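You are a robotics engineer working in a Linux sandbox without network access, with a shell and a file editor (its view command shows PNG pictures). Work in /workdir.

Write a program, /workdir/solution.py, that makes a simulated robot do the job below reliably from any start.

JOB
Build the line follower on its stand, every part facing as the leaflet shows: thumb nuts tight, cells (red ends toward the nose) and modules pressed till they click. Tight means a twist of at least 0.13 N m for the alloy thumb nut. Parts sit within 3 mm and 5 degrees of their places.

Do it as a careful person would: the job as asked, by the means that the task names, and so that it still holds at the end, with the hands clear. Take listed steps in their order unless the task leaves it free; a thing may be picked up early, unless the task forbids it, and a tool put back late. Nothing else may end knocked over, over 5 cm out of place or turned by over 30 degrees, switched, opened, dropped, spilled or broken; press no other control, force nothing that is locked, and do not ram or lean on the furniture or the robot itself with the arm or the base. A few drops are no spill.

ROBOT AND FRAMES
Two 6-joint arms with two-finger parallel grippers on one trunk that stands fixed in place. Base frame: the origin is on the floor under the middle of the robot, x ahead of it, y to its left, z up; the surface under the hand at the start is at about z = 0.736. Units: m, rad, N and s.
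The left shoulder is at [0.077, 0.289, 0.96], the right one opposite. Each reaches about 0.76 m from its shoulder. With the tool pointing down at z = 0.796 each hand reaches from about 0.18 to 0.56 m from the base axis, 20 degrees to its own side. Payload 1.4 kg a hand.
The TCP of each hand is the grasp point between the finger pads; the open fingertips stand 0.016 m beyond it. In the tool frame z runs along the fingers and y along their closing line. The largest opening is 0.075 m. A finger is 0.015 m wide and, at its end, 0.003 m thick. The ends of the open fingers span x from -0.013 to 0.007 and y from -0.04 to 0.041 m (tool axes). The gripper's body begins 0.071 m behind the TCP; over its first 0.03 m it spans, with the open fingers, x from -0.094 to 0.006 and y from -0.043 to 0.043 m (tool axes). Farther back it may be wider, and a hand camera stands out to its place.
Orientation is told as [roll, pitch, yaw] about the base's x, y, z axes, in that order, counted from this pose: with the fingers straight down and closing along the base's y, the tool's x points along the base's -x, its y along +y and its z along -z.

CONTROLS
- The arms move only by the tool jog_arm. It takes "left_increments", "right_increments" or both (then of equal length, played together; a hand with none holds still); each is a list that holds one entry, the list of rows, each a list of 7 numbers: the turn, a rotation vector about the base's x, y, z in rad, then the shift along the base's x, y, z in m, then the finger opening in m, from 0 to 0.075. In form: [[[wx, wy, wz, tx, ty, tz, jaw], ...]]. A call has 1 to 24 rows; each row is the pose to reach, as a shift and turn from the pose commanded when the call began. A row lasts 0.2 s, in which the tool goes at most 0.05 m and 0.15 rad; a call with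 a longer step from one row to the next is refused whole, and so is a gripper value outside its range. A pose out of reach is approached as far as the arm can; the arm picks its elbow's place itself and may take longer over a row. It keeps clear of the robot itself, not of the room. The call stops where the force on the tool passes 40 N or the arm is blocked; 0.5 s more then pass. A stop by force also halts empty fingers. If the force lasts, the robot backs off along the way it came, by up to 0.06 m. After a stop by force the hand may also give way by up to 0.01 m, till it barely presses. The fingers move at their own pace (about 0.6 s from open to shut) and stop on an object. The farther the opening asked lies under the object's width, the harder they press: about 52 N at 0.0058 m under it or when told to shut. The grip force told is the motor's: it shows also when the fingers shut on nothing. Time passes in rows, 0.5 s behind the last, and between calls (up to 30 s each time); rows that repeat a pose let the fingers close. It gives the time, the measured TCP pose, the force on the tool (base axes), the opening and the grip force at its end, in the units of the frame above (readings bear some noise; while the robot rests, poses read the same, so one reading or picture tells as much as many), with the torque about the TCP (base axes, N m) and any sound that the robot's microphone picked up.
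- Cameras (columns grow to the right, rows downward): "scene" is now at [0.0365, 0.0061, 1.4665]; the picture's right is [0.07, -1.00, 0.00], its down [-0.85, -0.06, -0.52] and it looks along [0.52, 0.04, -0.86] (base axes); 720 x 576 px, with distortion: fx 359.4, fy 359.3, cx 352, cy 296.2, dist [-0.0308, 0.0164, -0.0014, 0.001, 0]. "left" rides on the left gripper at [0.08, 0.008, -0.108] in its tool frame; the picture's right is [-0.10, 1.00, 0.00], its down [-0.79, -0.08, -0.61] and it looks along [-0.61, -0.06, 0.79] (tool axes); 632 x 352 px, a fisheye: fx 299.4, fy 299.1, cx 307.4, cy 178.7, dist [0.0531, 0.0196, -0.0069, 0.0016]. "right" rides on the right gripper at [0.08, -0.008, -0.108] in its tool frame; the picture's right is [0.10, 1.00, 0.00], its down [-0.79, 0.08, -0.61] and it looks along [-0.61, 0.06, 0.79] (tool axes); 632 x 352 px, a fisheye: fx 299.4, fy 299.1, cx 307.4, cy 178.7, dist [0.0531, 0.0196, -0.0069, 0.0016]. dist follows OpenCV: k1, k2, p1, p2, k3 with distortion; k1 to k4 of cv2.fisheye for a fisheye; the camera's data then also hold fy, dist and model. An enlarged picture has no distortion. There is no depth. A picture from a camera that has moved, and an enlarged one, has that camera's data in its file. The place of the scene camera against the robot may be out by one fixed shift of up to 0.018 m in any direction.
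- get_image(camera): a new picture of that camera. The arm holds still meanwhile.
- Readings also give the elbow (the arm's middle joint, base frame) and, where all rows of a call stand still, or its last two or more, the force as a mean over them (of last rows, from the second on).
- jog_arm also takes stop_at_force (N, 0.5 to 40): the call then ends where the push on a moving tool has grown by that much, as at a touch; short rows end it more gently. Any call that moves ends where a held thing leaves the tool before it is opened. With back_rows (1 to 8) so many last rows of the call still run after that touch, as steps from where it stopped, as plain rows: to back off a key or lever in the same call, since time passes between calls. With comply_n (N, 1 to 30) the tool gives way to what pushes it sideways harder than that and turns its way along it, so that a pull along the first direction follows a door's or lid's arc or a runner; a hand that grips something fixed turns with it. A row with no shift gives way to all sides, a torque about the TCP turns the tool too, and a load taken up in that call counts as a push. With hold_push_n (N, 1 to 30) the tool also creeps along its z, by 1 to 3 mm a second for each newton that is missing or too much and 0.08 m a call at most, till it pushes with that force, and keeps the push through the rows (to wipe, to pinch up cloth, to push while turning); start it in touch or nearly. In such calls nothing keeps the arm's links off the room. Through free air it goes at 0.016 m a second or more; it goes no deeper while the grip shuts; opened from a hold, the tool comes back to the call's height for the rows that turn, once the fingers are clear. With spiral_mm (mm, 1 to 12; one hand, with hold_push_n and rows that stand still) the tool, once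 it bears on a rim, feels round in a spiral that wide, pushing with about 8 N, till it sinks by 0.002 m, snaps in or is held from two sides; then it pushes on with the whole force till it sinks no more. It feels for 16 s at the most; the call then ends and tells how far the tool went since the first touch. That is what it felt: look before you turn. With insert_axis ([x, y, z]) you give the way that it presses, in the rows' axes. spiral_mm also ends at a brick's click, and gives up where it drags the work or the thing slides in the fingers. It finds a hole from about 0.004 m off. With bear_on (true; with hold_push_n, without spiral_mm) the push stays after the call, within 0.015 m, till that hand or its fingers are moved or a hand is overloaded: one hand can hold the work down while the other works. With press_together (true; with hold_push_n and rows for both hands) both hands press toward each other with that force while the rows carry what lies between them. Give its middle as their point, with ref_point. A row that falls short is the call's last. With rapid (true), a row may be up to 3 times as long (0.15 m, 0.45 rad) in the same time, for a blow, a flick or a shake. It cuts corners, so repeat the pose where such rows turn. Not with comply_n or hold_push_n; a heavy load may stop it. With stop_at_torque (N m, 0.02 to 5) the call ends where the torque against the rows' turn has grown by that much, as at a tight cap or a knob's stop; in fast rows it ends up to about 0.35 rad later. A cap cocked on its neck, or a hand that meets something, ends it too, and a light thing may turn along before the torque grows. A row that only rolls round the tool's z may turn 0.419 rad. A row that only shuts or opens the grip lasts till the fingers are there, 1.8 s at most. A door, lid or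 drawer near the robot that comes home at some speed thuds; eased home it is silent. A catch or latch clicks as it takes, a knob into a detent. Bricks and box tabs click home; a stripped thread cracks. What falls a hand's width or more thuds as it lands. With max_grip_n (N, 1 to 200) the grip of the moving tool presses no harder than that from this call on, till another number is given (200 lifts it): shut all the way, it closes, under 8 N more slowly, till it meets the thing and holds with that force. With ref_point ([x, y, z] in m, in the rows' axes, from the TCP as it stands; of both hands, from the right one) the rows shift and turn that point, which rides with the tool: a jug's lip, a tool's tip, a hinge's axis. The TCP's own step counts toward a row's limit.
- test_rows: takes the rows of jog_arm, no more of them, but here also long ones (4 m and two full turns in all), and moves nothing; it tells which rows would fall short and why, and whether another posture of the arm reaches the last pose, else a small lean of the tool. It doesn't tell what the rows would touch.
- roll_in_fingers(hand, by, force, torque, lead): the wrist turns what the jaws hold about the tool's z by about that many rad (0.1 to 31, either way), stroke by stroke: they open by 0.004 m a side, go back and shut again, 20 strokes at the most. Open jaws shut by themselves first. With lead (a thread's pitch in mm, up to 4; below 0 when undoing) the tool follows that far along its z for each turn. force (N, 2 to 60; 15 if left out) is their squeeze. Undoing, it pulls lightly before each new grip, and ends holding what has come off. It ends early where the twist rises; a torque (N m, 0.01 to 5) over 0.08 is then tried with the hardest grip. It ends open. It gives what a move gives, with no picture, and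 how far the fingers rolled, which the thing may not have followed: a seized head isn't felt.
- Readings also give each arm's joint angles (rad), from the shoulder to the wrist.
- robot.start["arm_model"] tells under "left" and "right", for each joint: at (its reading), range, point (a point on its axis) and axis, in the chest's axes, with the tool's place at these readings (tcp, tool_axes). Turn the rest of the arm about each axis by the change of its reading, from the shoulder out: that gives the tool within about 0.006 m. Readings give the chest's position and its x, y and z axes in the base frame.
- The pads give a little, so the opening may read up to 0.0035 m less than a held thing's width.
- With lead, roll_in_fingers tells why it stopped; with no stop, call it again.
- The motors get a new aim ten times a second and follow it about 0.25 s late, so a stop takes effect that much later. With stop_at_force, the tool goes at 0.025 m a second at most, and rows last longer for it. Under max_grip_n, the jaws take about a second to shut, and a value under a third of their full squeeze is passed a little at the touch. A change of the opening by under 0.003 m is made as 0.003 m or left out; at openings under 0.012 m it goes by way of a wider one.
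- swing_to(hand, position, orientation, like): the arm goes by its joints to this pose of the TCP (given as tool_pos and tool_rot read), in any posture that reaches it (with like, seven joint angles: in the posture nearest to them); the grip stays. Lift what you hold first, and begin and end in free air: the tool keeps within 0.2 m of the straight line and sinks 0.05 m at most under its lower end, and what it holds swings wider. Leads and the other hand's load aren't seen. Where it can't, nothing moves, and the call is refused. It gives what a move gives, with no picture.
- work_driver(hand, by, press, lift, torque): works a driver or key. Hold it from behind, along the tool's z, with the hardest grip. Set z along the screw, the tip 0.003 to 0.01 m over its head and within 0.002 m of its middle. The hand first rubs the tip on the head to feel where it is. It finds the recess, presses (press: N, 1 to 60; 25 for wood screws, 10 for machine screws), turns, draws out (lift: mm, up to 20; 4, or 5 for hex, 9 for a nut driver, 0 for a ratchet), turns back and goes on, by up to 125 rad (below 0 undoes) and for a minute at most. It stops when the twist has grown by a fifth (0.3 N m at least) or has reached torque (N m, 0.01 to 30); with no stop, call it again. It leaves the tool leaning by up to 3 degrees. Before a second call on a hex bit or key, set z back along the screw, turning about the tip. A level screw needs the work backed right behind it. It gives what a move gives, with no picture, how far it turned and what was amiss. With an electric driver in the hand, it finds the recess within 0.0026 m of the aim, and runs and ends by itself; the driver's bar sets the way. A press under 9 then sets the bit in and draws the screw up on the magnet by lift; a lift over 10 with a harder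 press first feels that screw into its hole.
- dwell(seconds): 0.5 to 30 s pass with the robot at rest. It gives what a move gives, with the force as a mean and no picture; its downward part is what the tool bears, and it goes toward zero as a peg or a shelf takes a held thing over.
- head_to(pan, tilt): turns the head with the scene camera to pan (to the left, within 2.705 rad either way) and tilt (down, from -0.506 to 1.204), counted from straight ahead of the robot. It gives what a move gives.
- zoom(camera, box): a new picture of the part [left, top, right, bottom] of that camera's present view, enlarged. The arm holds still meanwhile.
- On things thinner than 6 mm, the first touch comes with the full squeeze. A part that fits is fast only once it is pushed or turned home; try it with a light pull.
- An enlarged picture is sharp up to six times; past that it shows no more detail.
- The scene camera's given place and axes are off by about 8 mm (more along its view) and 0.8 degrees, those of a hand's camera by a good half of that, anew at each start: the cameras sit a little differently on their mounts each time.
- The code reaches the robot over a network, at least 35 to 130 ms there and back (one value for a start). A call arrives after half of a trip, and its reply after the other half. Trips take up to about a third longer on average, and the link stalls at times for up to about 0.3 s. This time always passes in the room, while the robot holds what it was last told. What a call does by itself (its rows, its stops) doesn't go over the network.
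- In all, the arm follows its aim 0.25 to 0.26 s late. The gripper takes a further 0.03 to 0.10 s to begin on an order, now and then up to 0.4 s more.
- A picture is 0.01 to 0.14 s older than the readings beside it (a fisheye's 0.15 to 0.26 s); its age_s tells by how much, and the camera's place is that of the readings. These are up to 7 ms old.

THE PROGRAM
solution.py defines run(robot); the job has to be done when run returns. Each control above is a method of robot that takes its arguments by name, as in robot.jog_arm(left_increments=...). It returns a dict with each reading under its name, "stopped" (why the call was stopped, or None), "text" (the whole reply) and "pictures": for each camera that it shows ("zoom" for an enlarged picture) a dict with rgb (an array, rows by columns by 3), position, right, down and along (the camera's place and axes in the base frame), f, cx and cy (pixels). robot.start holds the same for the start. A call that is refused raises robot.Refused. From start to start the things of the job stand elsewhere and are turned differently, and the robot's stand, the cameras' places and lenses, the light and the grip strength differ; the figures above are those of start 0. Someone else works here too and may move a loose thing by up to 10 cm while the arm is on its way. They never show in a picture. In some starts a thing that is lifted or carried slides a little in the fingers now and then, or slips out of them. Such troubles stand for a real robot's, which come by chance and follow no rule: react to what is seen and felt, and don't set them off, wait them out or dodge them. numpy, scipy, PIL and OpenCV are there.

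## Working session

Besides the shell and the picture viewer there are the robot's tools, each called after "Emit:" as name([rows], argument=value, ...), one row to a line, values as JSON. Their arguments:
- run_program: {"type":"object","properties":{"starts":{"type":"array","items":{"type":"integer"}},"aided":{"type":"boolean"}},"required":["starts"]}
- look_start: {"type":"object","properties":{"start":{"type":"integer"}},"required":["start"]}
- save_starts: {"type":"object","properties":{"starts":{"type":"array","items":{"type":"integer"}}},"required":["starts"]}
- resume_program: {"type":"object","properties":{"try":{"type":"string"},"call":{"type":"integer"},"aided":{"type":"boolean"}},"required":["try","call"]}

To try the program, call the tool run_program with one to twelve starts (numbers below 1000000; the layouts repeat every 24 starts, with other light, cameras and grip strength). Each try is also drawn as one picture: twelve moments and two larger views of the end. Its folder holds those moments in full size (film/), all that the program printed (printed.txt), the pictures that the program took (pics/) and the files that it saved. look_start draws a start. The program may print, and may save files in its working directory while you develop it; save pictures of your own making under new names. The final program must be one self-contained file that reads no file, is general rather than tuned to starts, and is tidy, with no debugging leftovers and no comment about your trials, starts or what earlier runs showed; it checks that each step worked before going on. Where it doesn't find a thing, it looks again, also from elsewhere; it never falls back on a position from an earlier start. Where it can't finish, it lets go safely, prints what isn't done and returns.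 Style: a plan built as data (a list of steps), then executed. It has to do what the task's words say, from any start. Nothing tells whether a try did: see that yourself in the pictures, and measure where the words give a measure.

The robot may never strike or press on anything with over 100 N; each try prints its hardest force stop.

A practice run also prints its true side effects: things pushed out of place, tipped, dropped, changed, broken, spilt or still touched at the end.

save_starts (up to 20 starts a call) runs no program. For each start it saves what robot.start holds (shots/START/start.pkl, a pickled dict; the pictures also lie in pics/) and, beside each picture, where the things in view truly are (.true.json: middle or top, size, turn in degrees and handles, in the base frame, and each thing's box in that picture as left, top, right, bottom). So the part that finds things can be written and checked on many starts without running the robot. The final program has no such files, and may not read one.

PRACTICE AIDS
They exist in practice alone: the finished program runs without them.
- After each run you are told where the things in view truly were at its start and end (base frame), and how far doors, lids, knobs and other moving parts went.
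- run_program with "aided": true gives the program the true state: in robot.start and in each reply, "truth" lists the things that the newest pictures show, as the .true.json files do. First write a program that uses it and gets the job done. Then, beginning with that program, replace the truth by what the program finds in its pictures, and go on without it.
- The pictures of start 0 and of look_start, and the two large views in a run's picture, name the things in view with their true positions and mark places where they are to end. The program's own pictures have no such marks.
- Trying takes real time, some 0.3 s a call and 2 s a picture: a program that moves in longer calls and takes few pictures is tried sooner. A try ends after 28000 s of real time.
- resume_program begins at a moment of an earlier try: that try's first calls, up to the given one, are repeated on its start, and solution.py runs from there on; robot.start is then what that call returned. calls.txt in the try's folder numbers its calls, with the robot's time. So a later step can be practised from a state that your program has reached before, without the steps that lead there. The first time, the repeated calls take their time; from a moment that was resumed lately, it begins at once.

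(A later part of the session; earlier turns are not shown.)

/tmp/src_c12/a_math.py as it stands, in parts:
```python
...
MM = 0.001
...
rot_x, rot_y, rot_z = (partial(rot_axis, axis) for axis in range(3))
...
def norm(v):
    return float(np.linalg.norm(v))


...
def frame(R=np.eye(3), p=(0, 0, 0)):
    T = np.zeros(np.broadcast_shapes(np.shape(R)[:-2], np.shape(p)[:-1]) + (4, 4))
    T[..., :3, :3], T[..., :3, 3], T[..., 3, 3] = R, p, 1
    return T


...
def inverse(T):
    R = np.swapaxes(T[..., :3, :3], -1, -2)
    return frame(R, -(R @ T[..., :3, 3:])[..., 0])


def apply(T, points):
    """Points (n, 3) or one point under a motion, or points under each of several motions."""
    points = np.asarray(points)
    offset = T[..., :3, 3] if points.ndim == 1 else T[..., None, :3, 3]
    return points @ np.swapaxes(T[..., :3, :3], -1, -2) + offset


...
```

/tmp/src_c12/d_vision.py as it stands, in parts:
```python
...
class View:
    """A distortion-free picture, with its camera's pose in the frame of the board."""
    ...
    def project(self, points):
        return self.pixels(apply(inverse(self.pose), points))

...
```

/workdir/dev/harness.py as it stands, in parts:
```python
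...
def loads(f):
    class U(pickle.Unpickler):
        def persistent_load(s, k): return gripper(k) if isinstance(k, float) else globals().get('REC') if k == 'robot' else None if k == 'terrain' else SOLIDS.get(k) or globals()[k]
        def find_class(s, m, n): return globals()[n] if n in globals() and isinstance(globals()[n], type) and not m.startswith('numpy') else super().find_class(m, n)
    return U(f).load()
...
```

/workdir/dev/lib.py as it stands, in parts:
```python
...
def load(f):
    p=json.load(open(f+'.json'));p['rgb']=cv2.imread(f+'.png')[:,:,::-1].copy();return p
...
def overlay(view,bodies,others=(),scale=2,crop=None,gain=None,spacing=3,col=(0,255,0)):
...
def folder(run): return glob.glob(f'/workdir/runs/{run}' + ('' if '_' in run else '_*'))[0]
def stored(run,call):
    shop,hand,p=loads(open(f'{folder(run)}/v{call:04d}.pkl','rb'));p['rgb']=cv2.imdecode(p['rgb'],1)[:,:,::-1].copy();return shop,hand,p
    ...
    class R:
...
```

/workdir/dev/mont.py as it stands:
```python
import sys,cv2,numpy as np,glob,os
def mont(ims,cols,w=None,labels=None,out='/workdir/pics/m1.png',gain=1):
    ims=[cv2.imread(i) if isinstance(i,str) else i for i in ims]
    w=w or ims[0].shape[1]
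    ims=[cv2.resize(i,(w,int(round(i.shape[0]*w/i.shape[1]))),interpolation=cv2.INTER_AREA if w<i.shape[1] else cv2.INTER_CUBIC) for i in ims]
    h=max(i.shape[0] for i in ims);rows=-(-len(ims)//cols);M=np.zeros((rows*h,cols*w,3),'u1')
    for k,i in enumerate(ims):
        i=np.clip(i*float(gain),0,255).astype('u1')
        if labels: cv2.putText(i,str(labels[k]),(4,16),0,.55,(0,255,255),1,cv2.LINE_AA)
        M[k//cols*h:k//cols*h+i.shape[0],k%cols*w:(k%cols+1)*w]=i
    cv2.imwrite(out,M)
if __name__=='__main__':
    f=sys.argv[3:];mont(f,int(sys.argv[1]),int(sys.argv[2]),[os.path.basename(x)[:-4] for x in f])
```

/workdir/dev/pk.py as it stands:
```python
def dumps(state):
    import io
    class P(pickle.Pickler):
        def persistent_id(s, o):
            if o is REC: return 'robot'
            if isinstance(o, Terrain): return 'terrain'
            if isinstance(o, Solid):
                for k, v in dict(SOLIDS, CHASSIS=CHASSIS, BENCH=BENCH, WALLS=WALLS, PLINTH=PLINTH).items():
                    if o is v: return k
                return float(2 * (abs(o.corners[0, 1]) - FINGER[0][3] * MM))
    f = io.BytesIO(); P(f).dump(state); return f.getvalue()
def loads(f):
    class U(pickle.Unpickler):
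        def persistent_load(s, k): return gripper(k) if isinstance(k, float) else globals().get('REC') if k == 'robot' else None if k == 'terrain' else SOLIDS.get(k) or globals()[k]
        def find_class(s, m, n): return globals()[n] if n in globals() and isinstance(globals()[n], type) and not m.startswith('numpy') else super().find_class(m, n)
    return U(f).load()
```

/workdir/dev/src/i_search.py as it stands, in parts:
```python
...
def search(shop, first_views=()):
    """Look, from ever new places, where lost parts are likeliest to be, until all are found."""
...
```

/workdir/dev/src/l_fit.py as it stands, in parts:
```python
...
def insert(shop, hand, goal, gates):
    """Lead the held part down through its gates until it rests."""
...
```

```bash
cd /workdir/dev; cat M; grep -n "^def " lib.py; sed -n '/^def replay/,/^def /p' lib.py | head -50; ls ../runs/050_start72 | grep -E "s06[3-5]" | tr '\n' ' '; grep -E "^\[(63[1-9]|64[0-8]) " ../runs/050_start72/log.txt | grep -E "look|held" | cut -c1-150
```

```text
#!/usr/bin/env python
# M run cols size call[_tag]...   (run/call selects another run)
import os,sys;os.chdir('/workdir/dev');sys.path.insert(0,'.')
from lib import *
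run,cols,size=sys.argv[1],int(sys.argv[2]),int(sys.argv[3]);ims=[]
for a in sys.argv[4:]:
    r,_,a=a.rpartition('/');r=r or run;n,_,t=a.partition('_');n=int(n);f=open(folder(r)+'/snaps.pkl','rb');S=[]
    try:
        while True:
            x=loads(f)
            if x[0]==n and x[1].startswith(t): S.append(x)
            if x[0]>n: break
    except EOFError: pass
    shop,hand,p=stored(r,n)
    for _,tag,pose,bodies,others in S[-1:] or [(n,'raw',hand.camera,shop.landmarks(),hand.bodies())]:
        im=cv2.resize(overlay(View(p,pose),bodies,others,1,gain=120/(p['rgb'].mean()+5),spacing=4),(size,size),interpolation=cv2.INTER_AREA);cv2.putText(im,f'{n} {tag}',(3,14),0,.5,(0,255,255),1);ims.append(im)
while len(ims)%cols: ims.append(ims[0]*0)
cv2.imwrite('/workdir/pics/m1.png',np.vstack([np.hstack(ims[i:i+cols]) for i in range(0,len(ims),cols)]))
5:def load(f):
7:def campose(p):
9:def overlay(view,bodies,others=(),scale=2,crop=None,gain=None,spacing=3,col=(0,255,0)):
19:def render(view,bodies,step=1):
23:def say(*a,**k):
25:def snap(*a,**k): pass
26:def fmt(d): return np.r_[d[:3] / DEG, d[3:] / MM]
28:def keep(*a): pass
29:def checkpoint(*a): pass
31:def folder(run): return glob.glob(f'/workdir/runs/{run}' + ('' if '_' in run else '_*'))[0]
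32:def stored(run,call):
34:def replay(run,call):
def replay(run,call):
    shop,hand,p=stored(run,call);shop.ground=Terrain(shop.fixtures+shop.room)
    class R:
        n=call
        def zoom(s,**k): s.n+=1;return dict(text='',pictures=dict(zoom=stored(run,s.n-1)[2]))
    hand.robot=R();hand.rested=True;return shop,hand
[631 1196s]   look 0.69 10 [0. 0. 0. 0. 0. 0.]
[631 1196s]   held 0.61 [-0.22  1.44  0.56 -0.33  0.01 -0.16]
[633 1200s]   look 0.78 477 [-0.07  0.07  0.16 -1.91  1.69  0.15]
[633 1200s]   held 0.68 [ 0.04  0.46 -0.33 -0.    0.05  0.12]
[636 1204s]   look 0.81 595 [ 0.03  0.08 -0.15  1.74 -1.46 -0.02]
[636 1204s]   held 0.54 [-0.15 -0.38  0.08  0.01 -0.14  0.02]
[640 1209s]   look 0.82 565 [ 0.02  0.09 -0.08  0.03  0.23  0.51]
[640 1209s]   held 0.59 [ 0.25 -0.78 -0.23  0.01  0.11  0.01]
[642 1212s]   look 0.83 569 [-0.03  0.03  0.05 -0.13  0.04 -0.48]
[642 1212s]   held 0.58 [ 0.13  0.01 -0.03  0.   -0.04  0.03]
[644 1215s]   look 0.83 571 [-0.04  0.01  0.07 -0.12 -0.1  -0.13]
[644 1215s]   held 0.57 [-0.27  0.24  0.08 -0.02 -0.02  0.02]
[646 1218s]   look 0.82 563 [-0.01 -0.03  0.   -0.05  0.07  0.08]
[646 1218s]   held 0.57 [ 0.18 -0.64  0.11  0.03  0.02 -0.01]
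[648 1221s]   look 0.83 567 [-0.01 -0.02  0.02  0.06  0.12  0.18]
[648 1221s]   held 0.58 [-0.14 -0.82  0.27  0.09 -0.02 -0.01]
```

```bash
cd /workdir/dev; cat > C <<'E'
#!/usr/bin/env python
# C run half call[_tag]...  cropped round the held/first body, raw beside overlay
import os,sys;os.chdir('/workdir/dev');sys.path.insert(0,'.')
from lib import *
run,half=sys.argv[1],int(sys.argv[2]);ims=[]
for a in sys.argv[3:]:
    r,_,a=a.rpartition('/');r=r or run;n,_,t=a.partition('_');n=int(n);f=open(folder(r)+'/snaps.pkl','rb');S=[]
    try:
        while True:
            x=loads(f)
            if x[0]==n and x[1].startswith(t): S.append(x)
            if x[0]>n: break
    except EOFError: pass
    shop,hand,p=stored(r,n)
    _,tag,pose,bodies,others=S[-1];v=View(p,pose);g=120/(p['rgb'].mean()+5)
    c=v.project(apply(bodies[0][1],bodies[0][0].middle)[None]);c=np.clip(np.ravel(c[0])[:2],half,632-half).astype(int)
    k=3;o=overlay(v,bodies,others,k,gain=g,spacing=4);raw=cv2.resize(np.clip(p['rgb'][...,::-1]*g,0,255).astype(np.uint8),None,fx=k,fy=k,interpolation=cv2.INTER_CUBIC)
    cr=[cv2.resize(i[k*(c[1]-half):k*(c[1]+half),k*(c[0]-half):k*(c[0]+half)],(480,480),interpolation=cv2.INTER_AREA) for i in (raw,o)]
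    cv2.putText(cr[0],f'{n} {tag}',(3,14),0,.5,(0,255,255),1);ims.append(np.vstack(cr))
cv2.imwrite('/workdir/pics/m1.png',np.hstack(ims))
E
chmod +x C; ./C 050_start72 130 636_held 640_held 652
```

```text
(no output)
```

View /workdir/pics/m1.png

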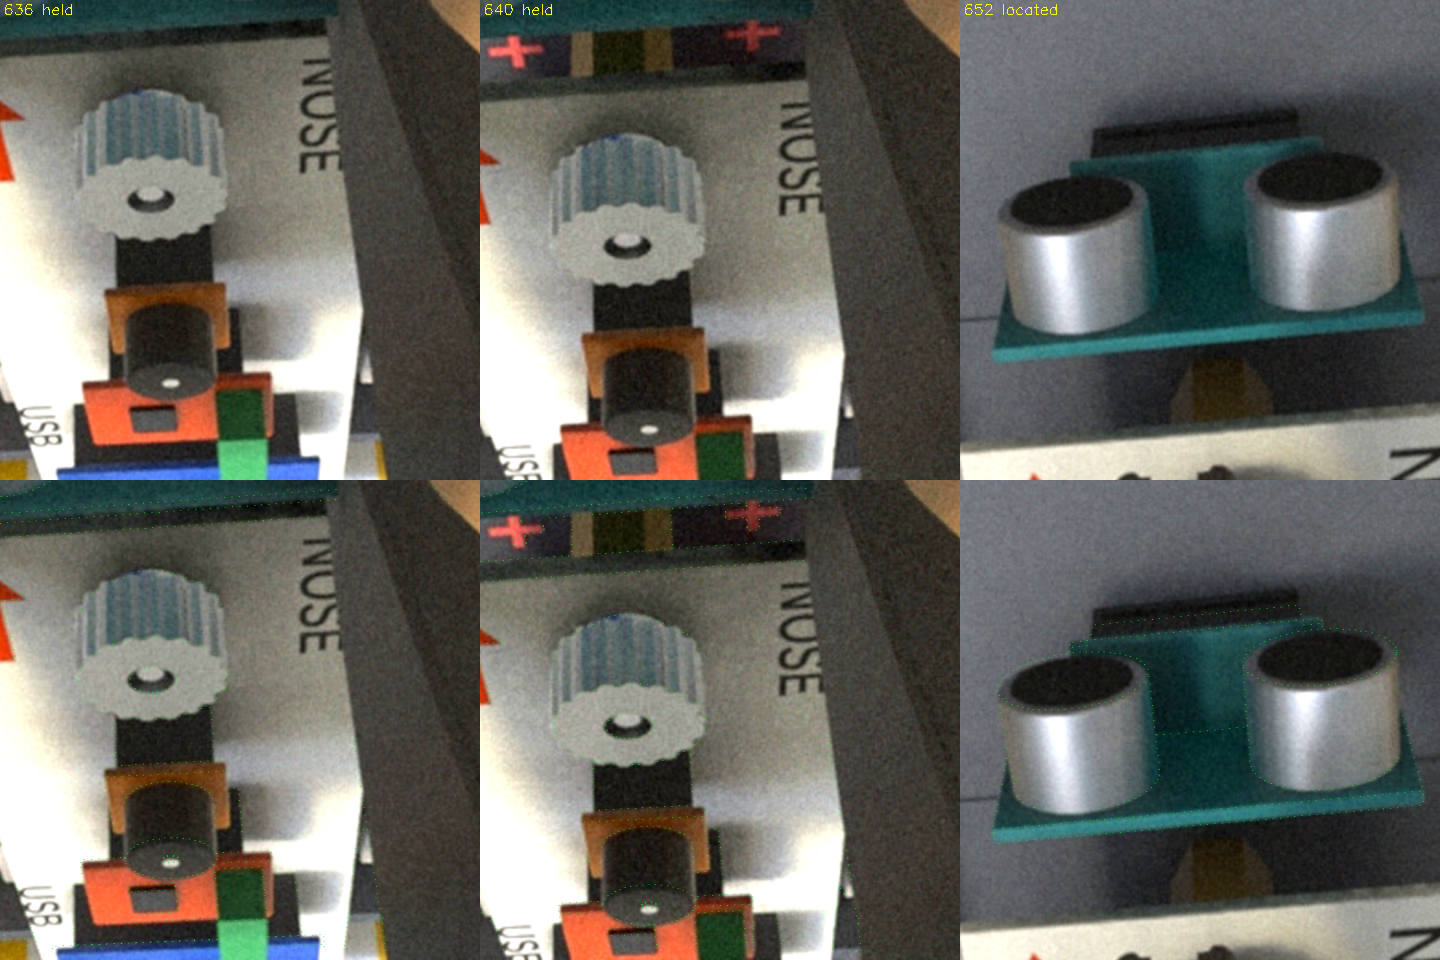

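```bash
cd /workdir/dev; cat harness.py | head -120; sed -n 31,34p lib.py
```

```text
# ---- dev harness ----
import pickle, time, traceback, base64, zlib
np.set_printoptions(precision=2, suppress=True, linewidth=200)
KINDS = {'drive unit': 'drive unit', 'clamp bar': 'clamp bar', 'upper deck': 'deck', 'lithium cell': 'cell', 'line sensor': 'line sensor',
         'alloy thumb nut': 'thumb nut', 'controller board': 'controller', 'driver module': 'driver', 'buzzer module': 'buzzer', 'range sensor': 'range sensor', 'robot chassis': 'chassis', 'robot board': 'chassis'}
class Rec:
    def __init__(s, robot):
        s.robot = robot; s.start = robot.start; s.Refused = robot.Refused; s.log = []; s.truth = robot.start.get('truth', []); s.calls = 0; s.npic = 0; s.t = 0; s.add('start', {}, robot.start)
    def add(s, n, k, r):
        e = {a: b for a, b in r.items() if a != 'pictures'}
        e['pictures'] = {c: {a: b for a, b in p.items() if a != 'rgb'} for c, p in r.get('pictures', {}).items()}
        s.log.append((n, k, e, time.time())); s.t = r.get('time', s.t)
        if r.get('truth'): s.truth = r['truth']
    def __getattr__(s, n):
        if n.startswith('__'): raise AttributeError(n)
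        def f(**k):
            r = getattr(s.robot, n)(**k); s.calls += 1; s.add(n, k, r)
            return r
        return f
LOG = open('log.txt', 'w'); SHOTS = []
def say(*a, show=False):
    line = ' '.join(str(np.round(x, 2)) if isinstance(x, (float, np.ndarray, np.floating)) else str(x) for x in a)
    LOG.write(f'[{REC.calls} {REC.t:.0f}s] ' + line + '\n'); LOG.flush()
    if show: print(line)
def fmt(d): return np.r_[d[:3] / DEG, d[3:] / MM]
def true_board(truth):
    dk = [x for x in truth if x['name'] == 'upper deck'][0]; bar = [x for x in truth if x['name'] == 'clamp bar'][0]
    a = np.array(dk['centre']); v = a - bar['centre']; R = rot_z(np.arctan2(v[1], v[0]) - np.radians(7.28)); return frame(R, a - R @ [.2712, .065, .0165])
def snap(tag, view, bodies, others=()):
    with open('snaps.pkl', 'ab') as f: f.write(dumps((REC.calls, tag, view.pose, list(bodies), list(others))))
def keep(hand, reply):
    p = dict(reply['pictures']['zoom']); p['rgb'] = cv2.imencode('.jpg', np.ascontiguousarray(p['rgb'][:, :, ::-1]), [1, 96, cv2.IMWRITE_JPEG_SAMPLING_FACTOR, cv2.IMWRITE_JPEG_SAMPLING_FACTOR_444])[1]
    open(f'v{REC.calls:04d}.pkl', 'wb').write(dumps((SHOP, hand, p)))
def dumps(state):
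    import io
    class P(pickle.Pickler):
        def persistent_id(s, o):
            if o is REC: return 'robot'
            if isinstance(o, Terrain): return 'terrain'
            if isinstance(o, Solid):
                for k, v in dict(SOLIDS, CHASSIS=CHASSIS, BENCH=BENCH, WALLS=WALLS, PLINTH=PLINTH).items():
                    if o is v: return k
                return float(2 * (abs(o.corners[0, 1]) - FINGER[0][3] * MM))
    f = io.BytesIO(); P(f).dump(state); return f.getvalue()
def loads(f):
    class U(pickle.Unpickler):
        def persistent_load(s, k): return gripper(k) if isinstance(k, float) else globals().get('REC') if k == 'robot' else None if k == 'terrain' else SOLIDS.get(k) or globals()[k]
        def find_class(s, m, n): return globals()[n] if n in globals() and isinstance(globals()[n], type) and not m.startswith('numpy') else super().find_class(m, n)
    return U(f).load()
def checkpoint(name, state): open(f'cp_{REC.calls:04d}_{name}.pkl', 'wb').write(dumps(state))
def restore(blob):
    import io
    shop = loads(io.BytesIO(zlib.decompress(base64.b64decode(blob)))); shop.ground = Terrain(shop.fixtures + shop.room); globals()['SHOP'] = shop
    return shop
def run(robot):
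    global REC
    REC = Rec(robot); REC.calls = FIRST_CALL
    import sys, types
    me = sys.modules.setdefault(__name__, types.ModuleType(__name__))
    for k, v in list(globals().items()):
        if isinstance(v, type) and not hasattr(me, k): setattr(me, k, v)
    t0 = time.time()
    try: experiment(REC)
    except Exception: print(traceback.format_exc()[-1200:]); LOG.write(traceback.format_exc())
    print('calls', REC.calls, 'sim', round(REC.t), 'real', round(time.time() - t0))
    pickle.dump(REC.log, open('log.pkl', 'wb')); LOG.close()
def folder(run): return glob.glob(f'/workdir/runs/{run}' + ('' if '_' in run else '_*'))[0]
def stored(run,call):
    shop,hand,p=loads(open(f'{folder(run)}/v{call:04d}.pkl','rb'));p['rgb']=cv2.imdecode(p['rgb'],1)[:,:,::-1].copy();return shop,hand,p
def replay(run,call):
```

```bash
cd /workdir/dev; cat > T <<'E'
#!/usr/bin/env python
# T run kind from to : true middle of a kind in the board frame at picture calls
import os,sys;os.chdir('/workdir/dev');sys.path.insert(0,'.')
from lib import *
import pickle
run,kind,a,b=sys.argv[1],sys.argv[2],int(sys.argv[3]),int(sys.argv[4])
L=pickle.load(open(folder(run)+'/log.pkl','rb'));tr=L[0][2]['truth']
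dk=[x for x in tr if x['name']=='upper deck'][0];bar=[x for x in tr if x['name']=='clamp bar'][0]
A=np.array(dk['centre']);v=A-bar['centre'];R=rot_z(np.arctan2(v[1],v[0])-np.radians(7.28));B=frame(R,A-R@[.2712,.065,.0165])
for n in range(a,b+1):
    e=L[n][2];o=[]
    for t in e.get('truth') or []:
        c=apply(inverse(B),np.array(t['centre']))/MM
        if any(k in t['name'] for k in kind.split(',')) and abs(c[0])<160 and abs(c[1])<90: o.append(f"{t['name'][:8]} {np.round(c,1)} y{t['yaw']-np.degrees(np.arctan2(B[1,0],B[0,0])):.0f} t{t.get('tilt')}")
    h=[l for l in e.get('text','').splitlines() if 'heard' in l]
    if o or h: print(n,L[n][0],*o,*h)
E
chmod +x T; ./T 050_start72 range,chassis 631 700 | head -50
```

```text
631 zoom robot ch [-0.2 -0.1 37.5] y0 t0
632 jog_arm range se [-81.7  -0.7  60.5] y0 t1 robot ch [-0.2 -0.1 37.5] y0 t0
633 zoom range se [-81.7  -0.7  60.5] y0 t1 robot ch [-0.2 -0.1 37.5] y0 t0
634 jog_arm range se [-77.3   0.3  49.5] y-1 t2 robot ch [-0.2 -0.1 37.5] y0 t0
635 jog_arm range se [-76.6  -0.9  48.5] y-1 t2 robot ch [-0.2 -0.1 37.5] y0 t0
636 zoom range se [-76.6  -0.9  48.5] y-1 t2 robot ch [-0.2 -0.1 37.5] y0 t0
637 jog_arm range se [-77.5  -0.7  49.5] y-1 t2 robot ch [-0.2 -0.1 37.5] y0 t0
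638 jog_arm range se [-77.3   0.3  49.5] y-1 t2 robot ch [-0.2 -0.1 37.5] y0 t0
639 jog_arm range se [-78.5  -0.4  43.5] y-1 t2 robot ch [-0.2 -0.1 37.5] y0 t0
640 zoom range se [-78.5  -0.4  43.5] y-1 t2 robot ch [-0.2 -0.1 37.5] y0 t0
641 jog_arm range se [-78.5  -0.4  43.5] y-1 t2 robot ch [-0.2 -0.1 37.5] y0 t0
642 zoom range se [-78.5  -0.4  43.5] y-1 t2 robot ch [-0.2 -0.1 37.5] y0 t0
643 jog_arm range se [-78.5  -0.4  43.5] y-1 t2 robot ch [-0.2 -0.1 37.5] y0 t0
644 zoom range se [-78.5  -0.4  43.5] y-1 t2 robot ch [-0.2 -0.1 37.5] y0 t0
645 jog_arm range se [-78.5  -0.4  43.5] y-1 t2 robot ch [-0.2 -0.1 37.5] y0 t0
646 zoom range se [-78.5  -0.4  43.5] y-1 t2 robot ch [-0.2 -0.1 37.5] y0 t0
647 jog_arm range se [-78.5  -0.4  43.5] y-1 t2 robot ch [-0.2 -0.1 37.5] y0 t0
648 zoom range se [-78.5  -0.4  43.5] y-1 t2 robot ch [-0.2 -0.1 37.5] y0 t0
649 jog_arm range se [-77.5  -0.7  43.5] y0 t0 robot ch [-0.2 -0.1 37.5] y0 t0
650 jog_arm range se [-77.5  -0.7  43.5] y0 t0 robot ch [-0.2 -0.1 37.5] y0 t0
651 jog_arm range se [-77.5  -0.7  43.5] y0 t0 robot ch [-0.2 -0.1 37.5] y0 t0
652 zoom range se [-77.5  -0.7  43.5] y0 t0 robot ch [-0.2 -0.1 37.5] y0 t0
653 jog_arm range se [-77.5  -0.7  43.5] y0 t0 robot ch [-0.2 -0.1 37.5] y0 t0
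654 jog_arm range se [-77.5  -0.7  43.5] y0 t0 robot ch [-0.2 -0.1 37.5] y0 t0
655 jog_arm range se [-77.5  -0.7  43.5] y0 t0 robot ch [-0.2 -0.1 37.5] y0 t0
656 jog_arm range se [-77.5  -0.7  43.5] y0 t1 robot ch [-0.2 -0.1 37.5] y0 t0
657 jog_arm range se [-77.5  -0.7  43.5] y0 t2 robot ch [-0.2 -0.1 37.5] y0 t0
658 jog_arm range se [-77.5  -0.7  43.5] y0 t2 robot ch [-0.2 -0.1 37.5] y0 t0
659 jog_arm range se [-77.5  -0.7  43.5] y0 t1 robot ch [-0.2 -0.1 37.5] y0 t0
660 jog_arm range se [-77.5  -0.7  43.5] y-2 t0 robot ch [-0.2 -0.1 37.5] y0 t0
661 jog_arm range se [-77.5  -0.7  43.5] y-2 t0 robot ch [-0.2 -0.1 37.5] y0 t0
662 zoom range se [-77.5  -0.7  43.5] y-2 t0 robot ch [-0.2 -0.1 37.5] y0 t0
663 zoom range se [-77.5  -0.7  43.5] y-2 t0 robot ch [-0.2 -0.1 37.5] y0 t0
664 jog_arm range se [-77.5  -0.7  43.5] y-2 t0 robot ch [-0.2 -0.1 37.5] y0 t0
665 jog_arm range se [-77.5  -0.7  43.5] y-2 t0 robot ch [-0.2 -0.1 37.5] y0 t0
666 jog_arm range se [-79.    5.9  47.5] y2 t2 robot ch [ 0.8 -0.4 37.5] y0 t0
667 jog_arm range se [-79.3   4.9  79.5] y2 t2 robot ch [ 0.8 -0.4 37.5] y0 t0
668 zoom range se [-79.3   4.9  79.5] y2 t2 robot ch [ 0.8 -0.4 37.5] y0 t0
669 jog_arm range se [-81.7  -0.7  62.5] y2 t2 robot ch [ 0.8 -0.4 37.5] y0 t0
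670 zoom range se [-81.7  -0.7  62.5] y2 t2 robot ch [ 0.8 -0.4 37.5] y0 t0
671 jog_arm range se [-78.    1.5  54.5] y2 t3 robot ch [ 0.8 -0.4 37.5] y0 t0
672 zoom range se [-78.    1.5  54.5] y2 t3 robot ch [ 0.8 -0.4 37.5] y0 t0
673 jog_arm range se [-78.5  -0.4  51.5] y2 t3 robot ch [ 0.8 -0.4 37.5] y0 t0
674 jog_arm range se [-79.5  -0.2  51.5] y3 t3 robot ch [ 0.8 -0.4 37.5] y0 t0
675 jog_arm range se [-79.5  -0.2  51.5] y3 t3 robot ch [ 0.8 -0.4 37.5] y0 t0
676 jog_arm range se [-79.5  -0.2  51.5] y3 t3 robot ch [ 0.8 -0.4 37.5] y0 t0
677 jog_arm range se [-79.5  -0.2  51.5] y3 t2 robot ch [ 0.8 -0.4 37.5] y0 t0
678 jog_arm range se [-80.7  -0.9  46.5] y3 t2 robot ch [ 0.8 -0.4 37.5] y0 t0
679 zoom range se [-80.7  -0.9  46.5] y3 t2 robot ch [ 0.8 -0.4 37.5] y0 t0
680 jog_arm range se [-80.9  -1.9  45.5] y3 t2 robot ch [ 0.8 -0.4 37.5] y0 t0
```

```bash
cd /workdir/dev; cat > g6.py <<'E'
import sys,glob,re
for f in sorted(sum([glob.glob(f'../runs/{p}_*/log.txt') for p in sys.argv[1:]],[])):
    step=None;out={}
    for l in open(f):
        m=re.search(r'=== STEP (\d+)',l)
        if m: step=int(m.group(1))
        m=re.search(r'travel (\w)',l)
        if m: h=m.group(1)
        m=re.search(r'(pressed|prodded) (\d+) (\d+)',l)
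        if m:
            o=out.setdefault(step,[h,0,0,''])
            if not o[2]: o[1]+=1;o[2]=int(m.group(3));o[3]=m.group(1)[2];o[0]=h
    if out: print(f.split('/')[2], ' '.join(f"{k}:{v[0]}{v[1]}{'' if v[3]=='e' else 'P'}{'' if v[2] else 'X'}".ljust(7) for k,v in out.items()))
E
python g6.py 047 048 049 050; awk '/=== STEP 12 /,/=== STEP 13 /' ../runs/050_start72/log.txt | grep -vE "nudge|  look |  held " | cut -c1-170 | sed -n 71,125p
```

```text
047_start48 4:l1    5:l1    9:l1    10:l1   11:l1   12:l1   13:l2   14:l1  
047_start49 4:r1    5:r2    9:r1    10:r1   11:r1   12:r1   13:r1   14:r1  
047_start50 4:r1    5:r6    9:r1    10:r1   11:r1   12:r1   13:r1   14:r1  
047_start51 4:r1    9:r2    10:r2   11:r2   12:r2   13:r1   14:l1  
047_start54 4:l1    5:l1    9:l1    10:l1   11:l1   12:l1   13:l1   14:l2  
047_start58 4:r1    5:l1   
047_start59 4:r1    5:l1    9:r2    10:l7   11:r1   12:l1   13:l1   14:l2  
047_start61 4:r1    5:r1    9:r1    10:r1   11:r2   12:r1   13:r1  
047_start65 4:r1    5:r1    9:r1    10:r2   11:r1   12:l2   13:l1   14:l2  
048_start50 4:r1    5:r1    9:r1    10:r1   11:r1   12:r1   13:r1   14:r1  
048_start51 4:r1    5:r1    9:r2    10:r2   11:r2   12:r2   13:r1   14:l1  
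048_start53 4:l1    5:l1    9:l2    10:l2   11:r1   12:l17  13:l1   14:l1  
048_start57 4:l1    5:l1    9:r2    10:r1   11:r1   12:l1   13:l1   14:l1  
048_start58 4:r1    5:l1    9:r1    10:r1   11:r5P  12:l2   13:l1   14:l2  
048_start60 4:l1    5:l1    9:l1    10:l1   11:l1   12:l1   13:l2   14:l1  
048_start63 4:l1    5:l1   
048_start66 4:l1    5:l1   
048_start67 4:l1    5:l1    9:l2    10:l2   11:l1   12:l1   13:l1  
048_start68 4:l4PX  5:l1P   9:l12PX 10:l16PX
048_start69 4:l3P   5:l1P   9:l1P   10:l1P  11:l1P  12:l3P  13:l1P  14:l5P 
048_start70 4:l1    5:l1    9:r1    10:r1   11:r1   12:l2   13:l1   14:l1  
049_start53 4:l1    5:l1    9:l2    10:l1   11:r1   12:l1   13:l1   14:l1  
049_start57 4:l1    5:l1    9:r1    10:r2   11:r2   12:l1   13:l1   14:l1  
049_start63 4:l1    5:l1    9:l1    10:l1   11:l2   12:l1   13:l1   14:l1  
049_start66 4:l1    5:l1    9:l1    10:l1   11:l1   12:l2   13:l2   14:l1  
049_start67 4:l1    5:l1    9:l1    10:l2   11:l2   12:l1   13:l1   14:l1  
049_start68 4:l1P   5:l1P   9:l5P   10:l12PX 11:l1P  12:l1P  13:l1P  14:l1P 
049_start76 4:l1P   5:l1P   9:l5P   10:l1P  11:l2P  12:l1P  13:l1P  14:l2P 
049_start79 4:l1P   5:l1P   9:l1P   10:l16PX 11:l1P  12:l1P  13:l1P  14:l1P 
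049_start80 4:l1    5:l1    9:l1    10:l1   11:l2   12:l2   13:l1   14:l2  
049_start85 4:r1    5:r1    9:r1    10:r1   11:r2   12:r2   13:r2   14:r1  
049_start86 4:l1    5:l1    9:r2    10:r2   11:r1   12:l1   13:l1   14:r1  
049_start95 4:l1P   5:l1P   9:l1P   10:l12P 11:l1P  12:l4P  13:l1P  14:l2P 
050_start72 4:l1    5:l1    9:l1    10:l1   11:l2   12:l12X 13:l1   14:l1  
050_start73 4:r1    5:r1    9:r1    10:r1P  11:r3   12:r1   13:r1   14:r1  
050_start74 4:r2    5:r1    9:r1    10:r1   11:r1   12:r1   13:r1   14:r1  
050_start75 4:r1    5:r1    9:r1    10:r2P  11:r1   12:r2   13:r2   14:l1  
050_start78 4:l2    5:l1    9:l2    10:l2P  11:l1   12:l1   13:l2   14:l2  
050_start82 4:r1    5:l1    9:r1    10:r2   11:r4   12:l1   13:l1   14:l1  
050_start83 4:r1    5:r1    9:r1    10:r1   11:r2   12:l2   13:l1   14:l1  
050_start84 4:l2    5:l1    9:l1    10:l1   11:l1   12:l2   13:l1   14:l1  
050_start88 4:l1    5:r5P   9:r1    10:r6   11:r1   12:l1   13:l1   14:l1  
050_start89 4:r1    5:l1    9:r2    10:r5   11:r1   12:l2   13:l1   14:l2  
050_start93 4:l1    5:l1    9:l1    10:l1P  11:l1   12:l1   13:l1   14:l1  
050_start94 4:l1    5:l1    9:r1    10:r1   11:r1   12:l1   13:l1   14:l1  
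[696 1288s]   pressed 31 0 [-1.36  1.18 -0.9  -0.68 -1.18 -0.12] [1.21 1.52 2.72]
[697 1288s]   seen   [-1.67  1.46 -0.9  -0.87 -1.42 -0.01]
[700 1292s]   line up [ 1.86 -1.46  0.34  1.18  1.23  0.46] [ 1.55 -1.22  0.28  2.38  1.53  0.23]
[702 1295s]   lined   [ 0.99 -0.79 -0.18 -0.79 -0.88 -0.6 ]
[703 1296s]   dipped [-1.82  1.37  0.23  0.8   0.51  0.52] gate 4 [-1.38 -1.43  1.58]
[704 1299s]   pressed 31 0 [-1.87  1.37  0.22  0.69  0.16 -0.36] [ 0.8  -0.12  2.4 ]
[705 1299s]   seen   [-1.78  1.36  0.    0.66  0.17 -0.09]
[708 1304s]   travel left 4 to [-74.1   -0.69 109.03] miss [ 0.12  0.28 -0.12  0.1  -0.69 -1.47] None
[709 1304s]   located range sensor 0.12 [-0.16  0.17  0.65  0.31 -0.38  4.96]
[709 1304s] TROUBLE the range sensor does not lie in the mouth of its seat
[709 1304s] start range sensor 3.34 left width 12.9 22.9 skew 0.0 along [-0.02 -0.03 -1.  ] tip [ -1.75 -12.    18.  ] 1
[710 1307s]   travel left 11 to [-76.37 -12.17  90.08] miss [-0.02 -0.01 -0.35  1.3  -1.4  -0.71] None
[712 1307s]   located range sensor 0.16 [-0.03 -0.03 -0.16 -0.32 -0.33 -0.17]
[713 1307s] study [-77.17   0.65  41.85] [('rang', 20, -312, 779, 0.25), ('rang', 4, -1127, 576, 0.21), ('rang', 20, -312, 779, 0.25), ('rang', 117, -374, 1028, 0.23)]
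[714 1307s] study [-77.17   0.65  41.85] [('rang', 3, -1128, 552, 0.18), ('rang', 3, -1128, 552, 0.18)]
[714 1307s] TROUBLE the range sensor is no longer where it was
[716 1315s]   travel left 5 to [-147.27  -35.89  168.89] miss [ 0.16 -0.09  0.53 -1.04  1.53  2.89] None
[718 1315s] study [-77.17   0.65  41.85] [('rang', 4, -1463, 832, 0.19), ('rang', 4, -1463, 832, 0.19)]
[719 1315s] study [-89.09   8.35  31.08] [('rang', 110, 41, 1238, 0.63), ('rang', 110, 41, 1238, 0.63), ('rang', 100, -1183, 1190, 0.29), ('rang', 80, -278, 1186, 0.27)]
[720 1319s]   travel left 7 to [-232.54   82.2   157.56] miss [-0.1   0.01  0.23 -1.4   1.13 -2.29] None
[722 1319s] study [-77.17   0.65  41.85] [('rang', 5, -2164, 1317, 0.14), ('rang', 5, -2164, 1317, 0.14)]
[723 1319s] study [-112.27   26.57    7.  ] []
[724 1319s] study [-241.72   20.78    7.  ] [('line', 71, -348, 176, 0.13), ('line', 71, -348, 176, 0.13), ('line', 81, -307, 164, 0.06), ('line', 98, -402, 234, 0.06)]
[725 1319s] study [-217.94   51.15    7.  ] [('rang', 89, -1464, 1046, 0.08), ('rang', 89, -1464, 1046, 0.08), ('rang', 91, -498, 374, 0.07), ('rang', 69, -688, 453, 0.07
[726 1319s] study [-32.22  46.09   7.  ] []
[727 1328s]   travel left 10 to [-315.03 -196.11  337.1 ] miss [ 0.43  0.27 -0.14 -0.49 -1.86  2.43] None
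[729 1332s]   travel right 12 to [226.79 -79.44 167.69] miss [ 0.02 -0.34  0.54 -2.12  1.73 -1.13] None
[731 1332s] study [137.19 -54.73   7.  ] []
[732 1336s]   travel right 12 to [ 366.14 -363.54  344.63] miss [ 0.09  0.3  -0.17 -2.03 -2.13  1.1 ] None
[734 1340s]   travel left 10 to [-392.59   89.09  171.78] miss [-0.    0.34  0.07 -3.32  0.68 -0.44] None
[736 1340s] study [-323.12   51.86    7.  ] []
[737 1340s] study [-343.09   27.18    7.  ] []
[738 1343s]   travel left 8 to [-436.04 -145.75  173.31] miss [ 0.18  0.07  0.29 -0.83  1.55  1.13] None
[740 1346s]   travel left 7 to [-312.7  -196.27  335.85] miss [ 0.03 -0.19 -0.04  1.73 -1.63  1.27] None
[742 1350s]   travel right 9 to [ 416.13 -211.71  172.88] miss [ 0.22 -0.36  0.64  0.48  3.1   1.34] None
[744 1353s]   travel right 9 to [439.49  73.6  112.86] miss [ 0.02 -0.01  0.46 -0.59  1.46  0.15] None
[746 1357s]   travel right 14 to [ 368.36 -365.24  345.68] miss [-0.06 -0.2  -0.47  0.69 -3.26  2.29] None
[748 1361s]   travel left 13 to [  6.97  32.94 118.69] miss [ 0.04 -0.3   0.12  1.61 -0.6  -0.51] None
[750 1361s] study [-77.17   0.65  41.85] [('rang', 3, -994, 789, 0.19), ('rang', 3, -994, 789, 0.19)]
[751 1365s]   travel left 9 to [ -30.11 -251.43  129.34] miss [ 0.29 -0.12 -0.28  0.27  0.6   1.24] None
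[753 1365s] study [-77.17   0.65  41.85] [('rang', 2, -9999, 0, 0.0), ('rang', 2, -9999, 0, 0.0)]
[754 1365s] study [ -33.17 -108.47    7.  ] []
[755 1365s] study [  37.71 -108.77    7.  ] []
[756 1370s]   travel left 13 to [-283.04   87.88  128.03] miss [ 0.04  0.19  0.17 -2.7  -0.06 -0.08] None
[758 1370s] study [-232.57   35.86    7.  ] []
[759 1370s] study [-315.85   52.01    7.  ] []
[760 1374s]   travel left 11 to [-316.6  -195.35  336.67] miss [ 0.24  0.16  0.12 -1.99 -0.76  1.79] None
[762 1378s]   travel right 13 to [132.46 -52.36 125.4 ] miss [ 0.03  0.04  0.55 -1.69 -0.16  0.08] None
[764 1378s] study [-77.17   0.65  41.85] [('rang', 5, -1121, 495, 0.13), ('rang', 5, -1121, 495, 0.13)]
[765 1378s] study [135.81 -52.17   7.  ] []
[766 1383s]   travel right 13 to [ 366.23 -364.69  345.1 ] miss [ 0.06 -0.16 -0.11 -1.34 -2.6   1.8 ] None
[768 1386s]   travel left 9 to [-169.34 -237.63  111.01] miss [ 0.04 -0.27  0.09  1.23  1.07  0.58] None
[770 1386s] study [-77.17   0.65  41.85] [('rang', 2, -9999, 0, 0.0), ('rang', 2, -9999, 0, 0.0)]
[771 1390s]   travel left 9 to [-315.5  -195.77  335.73] miss [-0.02  0.43  0.11 -0.89 -1.2   0.74] None
[773 1394s]   travel right 15 to [300.95  97.04 102.5 ] miss [ 0.28 -0.35  0.42 -3.71  2.52  1.98] None
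```

```bash
cd /workdir/dev; cat > g7.py <<'E'
import sys,glob,re,pickle
from lib import *
N={4:'cell',5:'cell',9:'buzz',10:'driver',11:'contr',12:'range',13:'line',14:'line'}
S={4:(12.25,17.5),5:(12.25,-17.5),9:(-19,0),10:(10,0),11:(41,0),12:(-78.2,0),13:(-114.1,29),14:(-114.1,-29)}
for f in sorted(sum([glob.glob(f'../runs/{p}_*') for p in sys.argv[1:]],[])):
    try: L=pickle.load(open(f+'/log.pkl','rb'))
    except Exception: continue
    tr=L[0][2]['truth']
    try: dk=[x for x in tr if x['name']=='upper deck'][0];bar=[x for x in tr if x['name']=='clamp bar'][0]
    except Exception: continue
    A=np.array(dk['centre']);v=A-bar['centre'];R=rot_z(np.arctan2(v[1],v[0])-np.radians(7.28));B=frame(R,A-R@[.2712,.065,.0165]);by=np.degrees(np.arctan2(B[1,0],B[0,0]))
    def true(n,step):
        o=[(norm(apply(inverse(B),np.array(t['centre']))[:2]/MM-S[step]),apply(inverse(B),np.array(t['centre']))/MM,t) for t in L[n][2].get('truth') or [] if N[step] in t['name']]
        return min(o,key=lambda x:x[0])[1:] if o else (np.zeros(3),dict(yaw=0))
    rows={}
    for l in open(f+'/log.txt'):
        m=re.search(r'=== STEP (\d+)',l)
        if m: step=int(m.group(1))
        m=re.search(r'^\[(\d+) .*(pressed|prodded) (\d+) (\d+)',l)
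        if m: rows.setdefault(step,[]).append((int(m.group(1)),m.group(2)[2],int(m.group(3)),int(m.group(4))))
    for step,r in rows.items():
        if any(x[2]>30 and not x[3] for x in r):
            end=true(r[-1][0],step)[0] if r[-1][3] else np.r_[S[step],0]
            o=[];last=None
            for n,k,F,c in r:
                p,t=true(n-bool(c),step);s=f"{np.round(p-end,1)} y{(t['yaw']-by+90)%180-90:.0f} t{t.get('tilt')}".replace('  ',' ')
                o.append(f"{k}{F}{'OK' if c else ''} {s if s!=last else ''}");last=s
                if c: break
            print(f[8:],step,N[step],r[0][0],' '.join(o)[:420])
E
python g7.py 047 048 049 050
```

```text
047_start50 5 cell 505 e19 [ 0.1 -1.  8. ] y-1 t30 e26 [-0.9 -1.1 6. ] y-2 t30 e30  e32 [-0.9 -1.1 5. ] y-2 t31 e32 [-0.9 -1.1 4. ] y-1 t32 e19OK [-1.3 1.8 9. ] y-0 t52
047_start59 10 driver 714 e19 [0.4 3.1 0. ] y0 t1 e26  e30  e32  e32  e19 [-0.2 1.  1. ] y0 t0 e26OK 
048_start53 12 range 644 e19 [-0.1 -3.  0. ] y0 t1 e26 [-0.2 -4.  0. ] y0 t1 e31 [-0.1 -3.  0. ] y0 t1 e31  o20 [-0.1 -3.  0. ] y0 t0 o27 [-0.1 -3.  0. ] y0 t1 o33 [-0.2 -4.  0. ] y0 t1 o33 [-0.1 -3.  0. ] y0 t1 e19 [-0.2 -4.  0. ] y0 t1 e26  e31  e31  o20  o27  o33 [-0.2 -4.  0. ] y0 t0 o33 [-0.2 -4.  0. ] y0 t1 e19OK [0. 0. 2.] y0 t1
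048_start58 11 contr 695 e19 [-1.  0.2 2. ] y1 t6 e26  e31 [-1.  0.2 2. ] y0 t5 e31 [-0.2 -1.  2. ] y0 t5 o20OK [0. 0. 1.] y1 t0
048_start68 4 cell 353 o20 [-0. -0.3 37.5] y-1 t37 o27  o33  o33 
048_start68 9 buzz 799 o20 [-0.3 0.6 70.5] y-0 t2 o27  o33 [-0.3 0.6 70.5] y-0 t1 o33  o20 [-0.3 0.6 70.5] y1 t4 o27 [ 0.7 0.4 70.5] y1 t3 o33 [ 0.7 0.4 70.5] y1 t4 o33 [ 0.7 0.4 70.5] y1 t3 o20 [-0.3 0.6 70.5] y-0 t5 o27 [-0.3 0.6 70.5] y-0 t3 o33 [-0.3 0.6 70.5] y-0 t5 o33 [-0.3 0.6 70.5] y-0 t2
048_start68 10 driver 1105 o20 [ 0.3 1.3 70.5] y-0 t8 o27 [ 0.3 1.3 70.5] y-0 t9 o33 [ 0.3 1.3 70.5] y-1 t9 o33 [ 0.3 1.3 70.5] y-2 t9 o20 [ 0.1 0.3 70.5] y4 t4 o27 [ 0.1 0.3 70.5] y1 t1 o33 [ 0.1 0.3 70.5] y1 t4 o33 [ 0.1 0.3 69.5] y2 t0 o20 [ 0.3 1.3 70.5] y-2 t8 o27 [ 0.3 1.3 70.5] y-2 t9 o33  o33  o20 [ 0.1 0.3 70.5] y1 t8 o27  o33  o33 
048_start69 14 line 824 o20 [0. 0. 1.] y0 t1 o27 [0. 0. 1.] y0 t0 o33 [0. 0. 1.] y-1 t0 o33 [0. 0. 1.] y0 t0 o20OK 
049_start68 9 buzz 692 o20 [0. 0. 2.] y-0 t1 o27 [0. 0. 2.] y1 t0 o33 [0. 0. 2.] y-0 t1 o33  o20OK [0. 0. 2.] y1 t0
049_start68 10 driver 786 o20 [ 0.3 1.3 70.5] y1 t8 o27 [ 1.3 1.1 70.5] y2 t9 o33 [ 0.3 1.3 70.5] y3 t8 o33 [ 1.3 1.1 70.5] y3 t9 o20 [ 0.1 0.3 70.5] y-3 t7 o27 [ 0.1 0.3 69.5] y-2 t8 o33  o33  o20 [ 0.1 0.3 70.5] y-1 t8 o27 [ 0.3 1.3 70.5] y-1 t9 o33  o33 
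049_start76 9 buzz 624 o20 [0. 0. 2.] y0 t3 o27 [0. 0. 2.] y0 t4 o33 [0. 0. 2.] y0 t3 o33 [0. 0. 2.] y0 t4 o20OK [0. 0. 2.] y-2 t0
049_start79 10 driver 823 o20 [ 0.2 0.7 70.5] y-0 t8 o27 [ 0.9 -0.5 69.5] y1 t0 o33 [ 0.2 0.7 70.5] y2 t7 o33 [ 1.2 0.5 70.5] y3 t7 o20 [ 1.2 0.5 70.5] y1 t8 o27  o33  o33 [ 1.2 0.5 70.5] y2 t8 o20 [ 0.2 0.7 70.5] y1 t8 o27  o33  o33  o20 [ 0.9 -0.5 70.5] y-0 t4 o27 [ 1.2 0.5 70.5] y-0 t9 o33 [ 1.2 0.5 70.5] y-1 t9 o33 [ 0.9 -0.5 69.5] y-2 t0
049_start95 10 driver 695 o20 [0. 1. 2.] y-5 t6 o27  o33 [0. 1. 2.] y-5 t7 o33 [0. 1. 2.] y-4 t8 o20 [0. 1. 2.] y-2 t9 o27  o33 [0. 1. 2.] y-2 t10 o33 [0. 1. 2.] y-2 t9 o20 [0. 1. 2.] y-4 t8 o27 [0. 1. 2.] y-3 t8 o33 [0. 1. 2.] y-2 t7 o33OK 
049_start95 12 range 863 o20 [ 2. -0. 1.] y-1 t5 o27 [ 2. -0. 1.] y-1 t6 o33  o33OK 
050_start72 12 range 641 e19 [-0.3 -0.4 43.5] y-1 t2 e26  e31  e31  o20 [ 0.7 -0.7 43.5] y0 t1 o27 [ 0.7 -0.7 43.5] y0 t2 o33  o33 [ 0.7 -0.7 43.5] y0 t1 e19 [-2.7 -1.9 45.5] y3 t2 e26 [-2.7 -1.9 45.5] y2 t2 e31 [-2.5 -0.9 45.5] y2 t1 e31 [-1.3 -0.2 45.5] y3 t2
050_start82 11 contr 662 e19 [0.2 1. 1. ] y1 t4 e26 [0.2 1. 1. ] y1 t3 e31 [0.2 1. 1. ] y0 t3 e31OK 
050_start88 5 cell 349 e19 [ 0.5 2.2 10. ] y-1 t18 e26 [-0.2 1. 10. ] y-2 t19 e31 [0. 0. 5.] y-2 t20 e31 [-0.2 1.  8. ] y-2 t21 o20OK 
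050_start88 10 driver 666 o20 [0. 0. 1.] y0 t0 o27 [0. 0. 1.] y0 t4 o33 [0. 0. 1.] y0 t3 o33 [0. 0. 1.] y0 t1 e19  e26OK 
050_start89 10 driver 654 o20 [ 0.1 -1.  1. ] y0 t5 o27 [ 0.1 -1.  2. ] y-1 t5 o33 [ 0.1 -1.  1. ] y0 t0 o33 [ 0.3 -2.  2. ] y0 t7 e19OK [ 0.1 -1.  1. ] y0 t0
```

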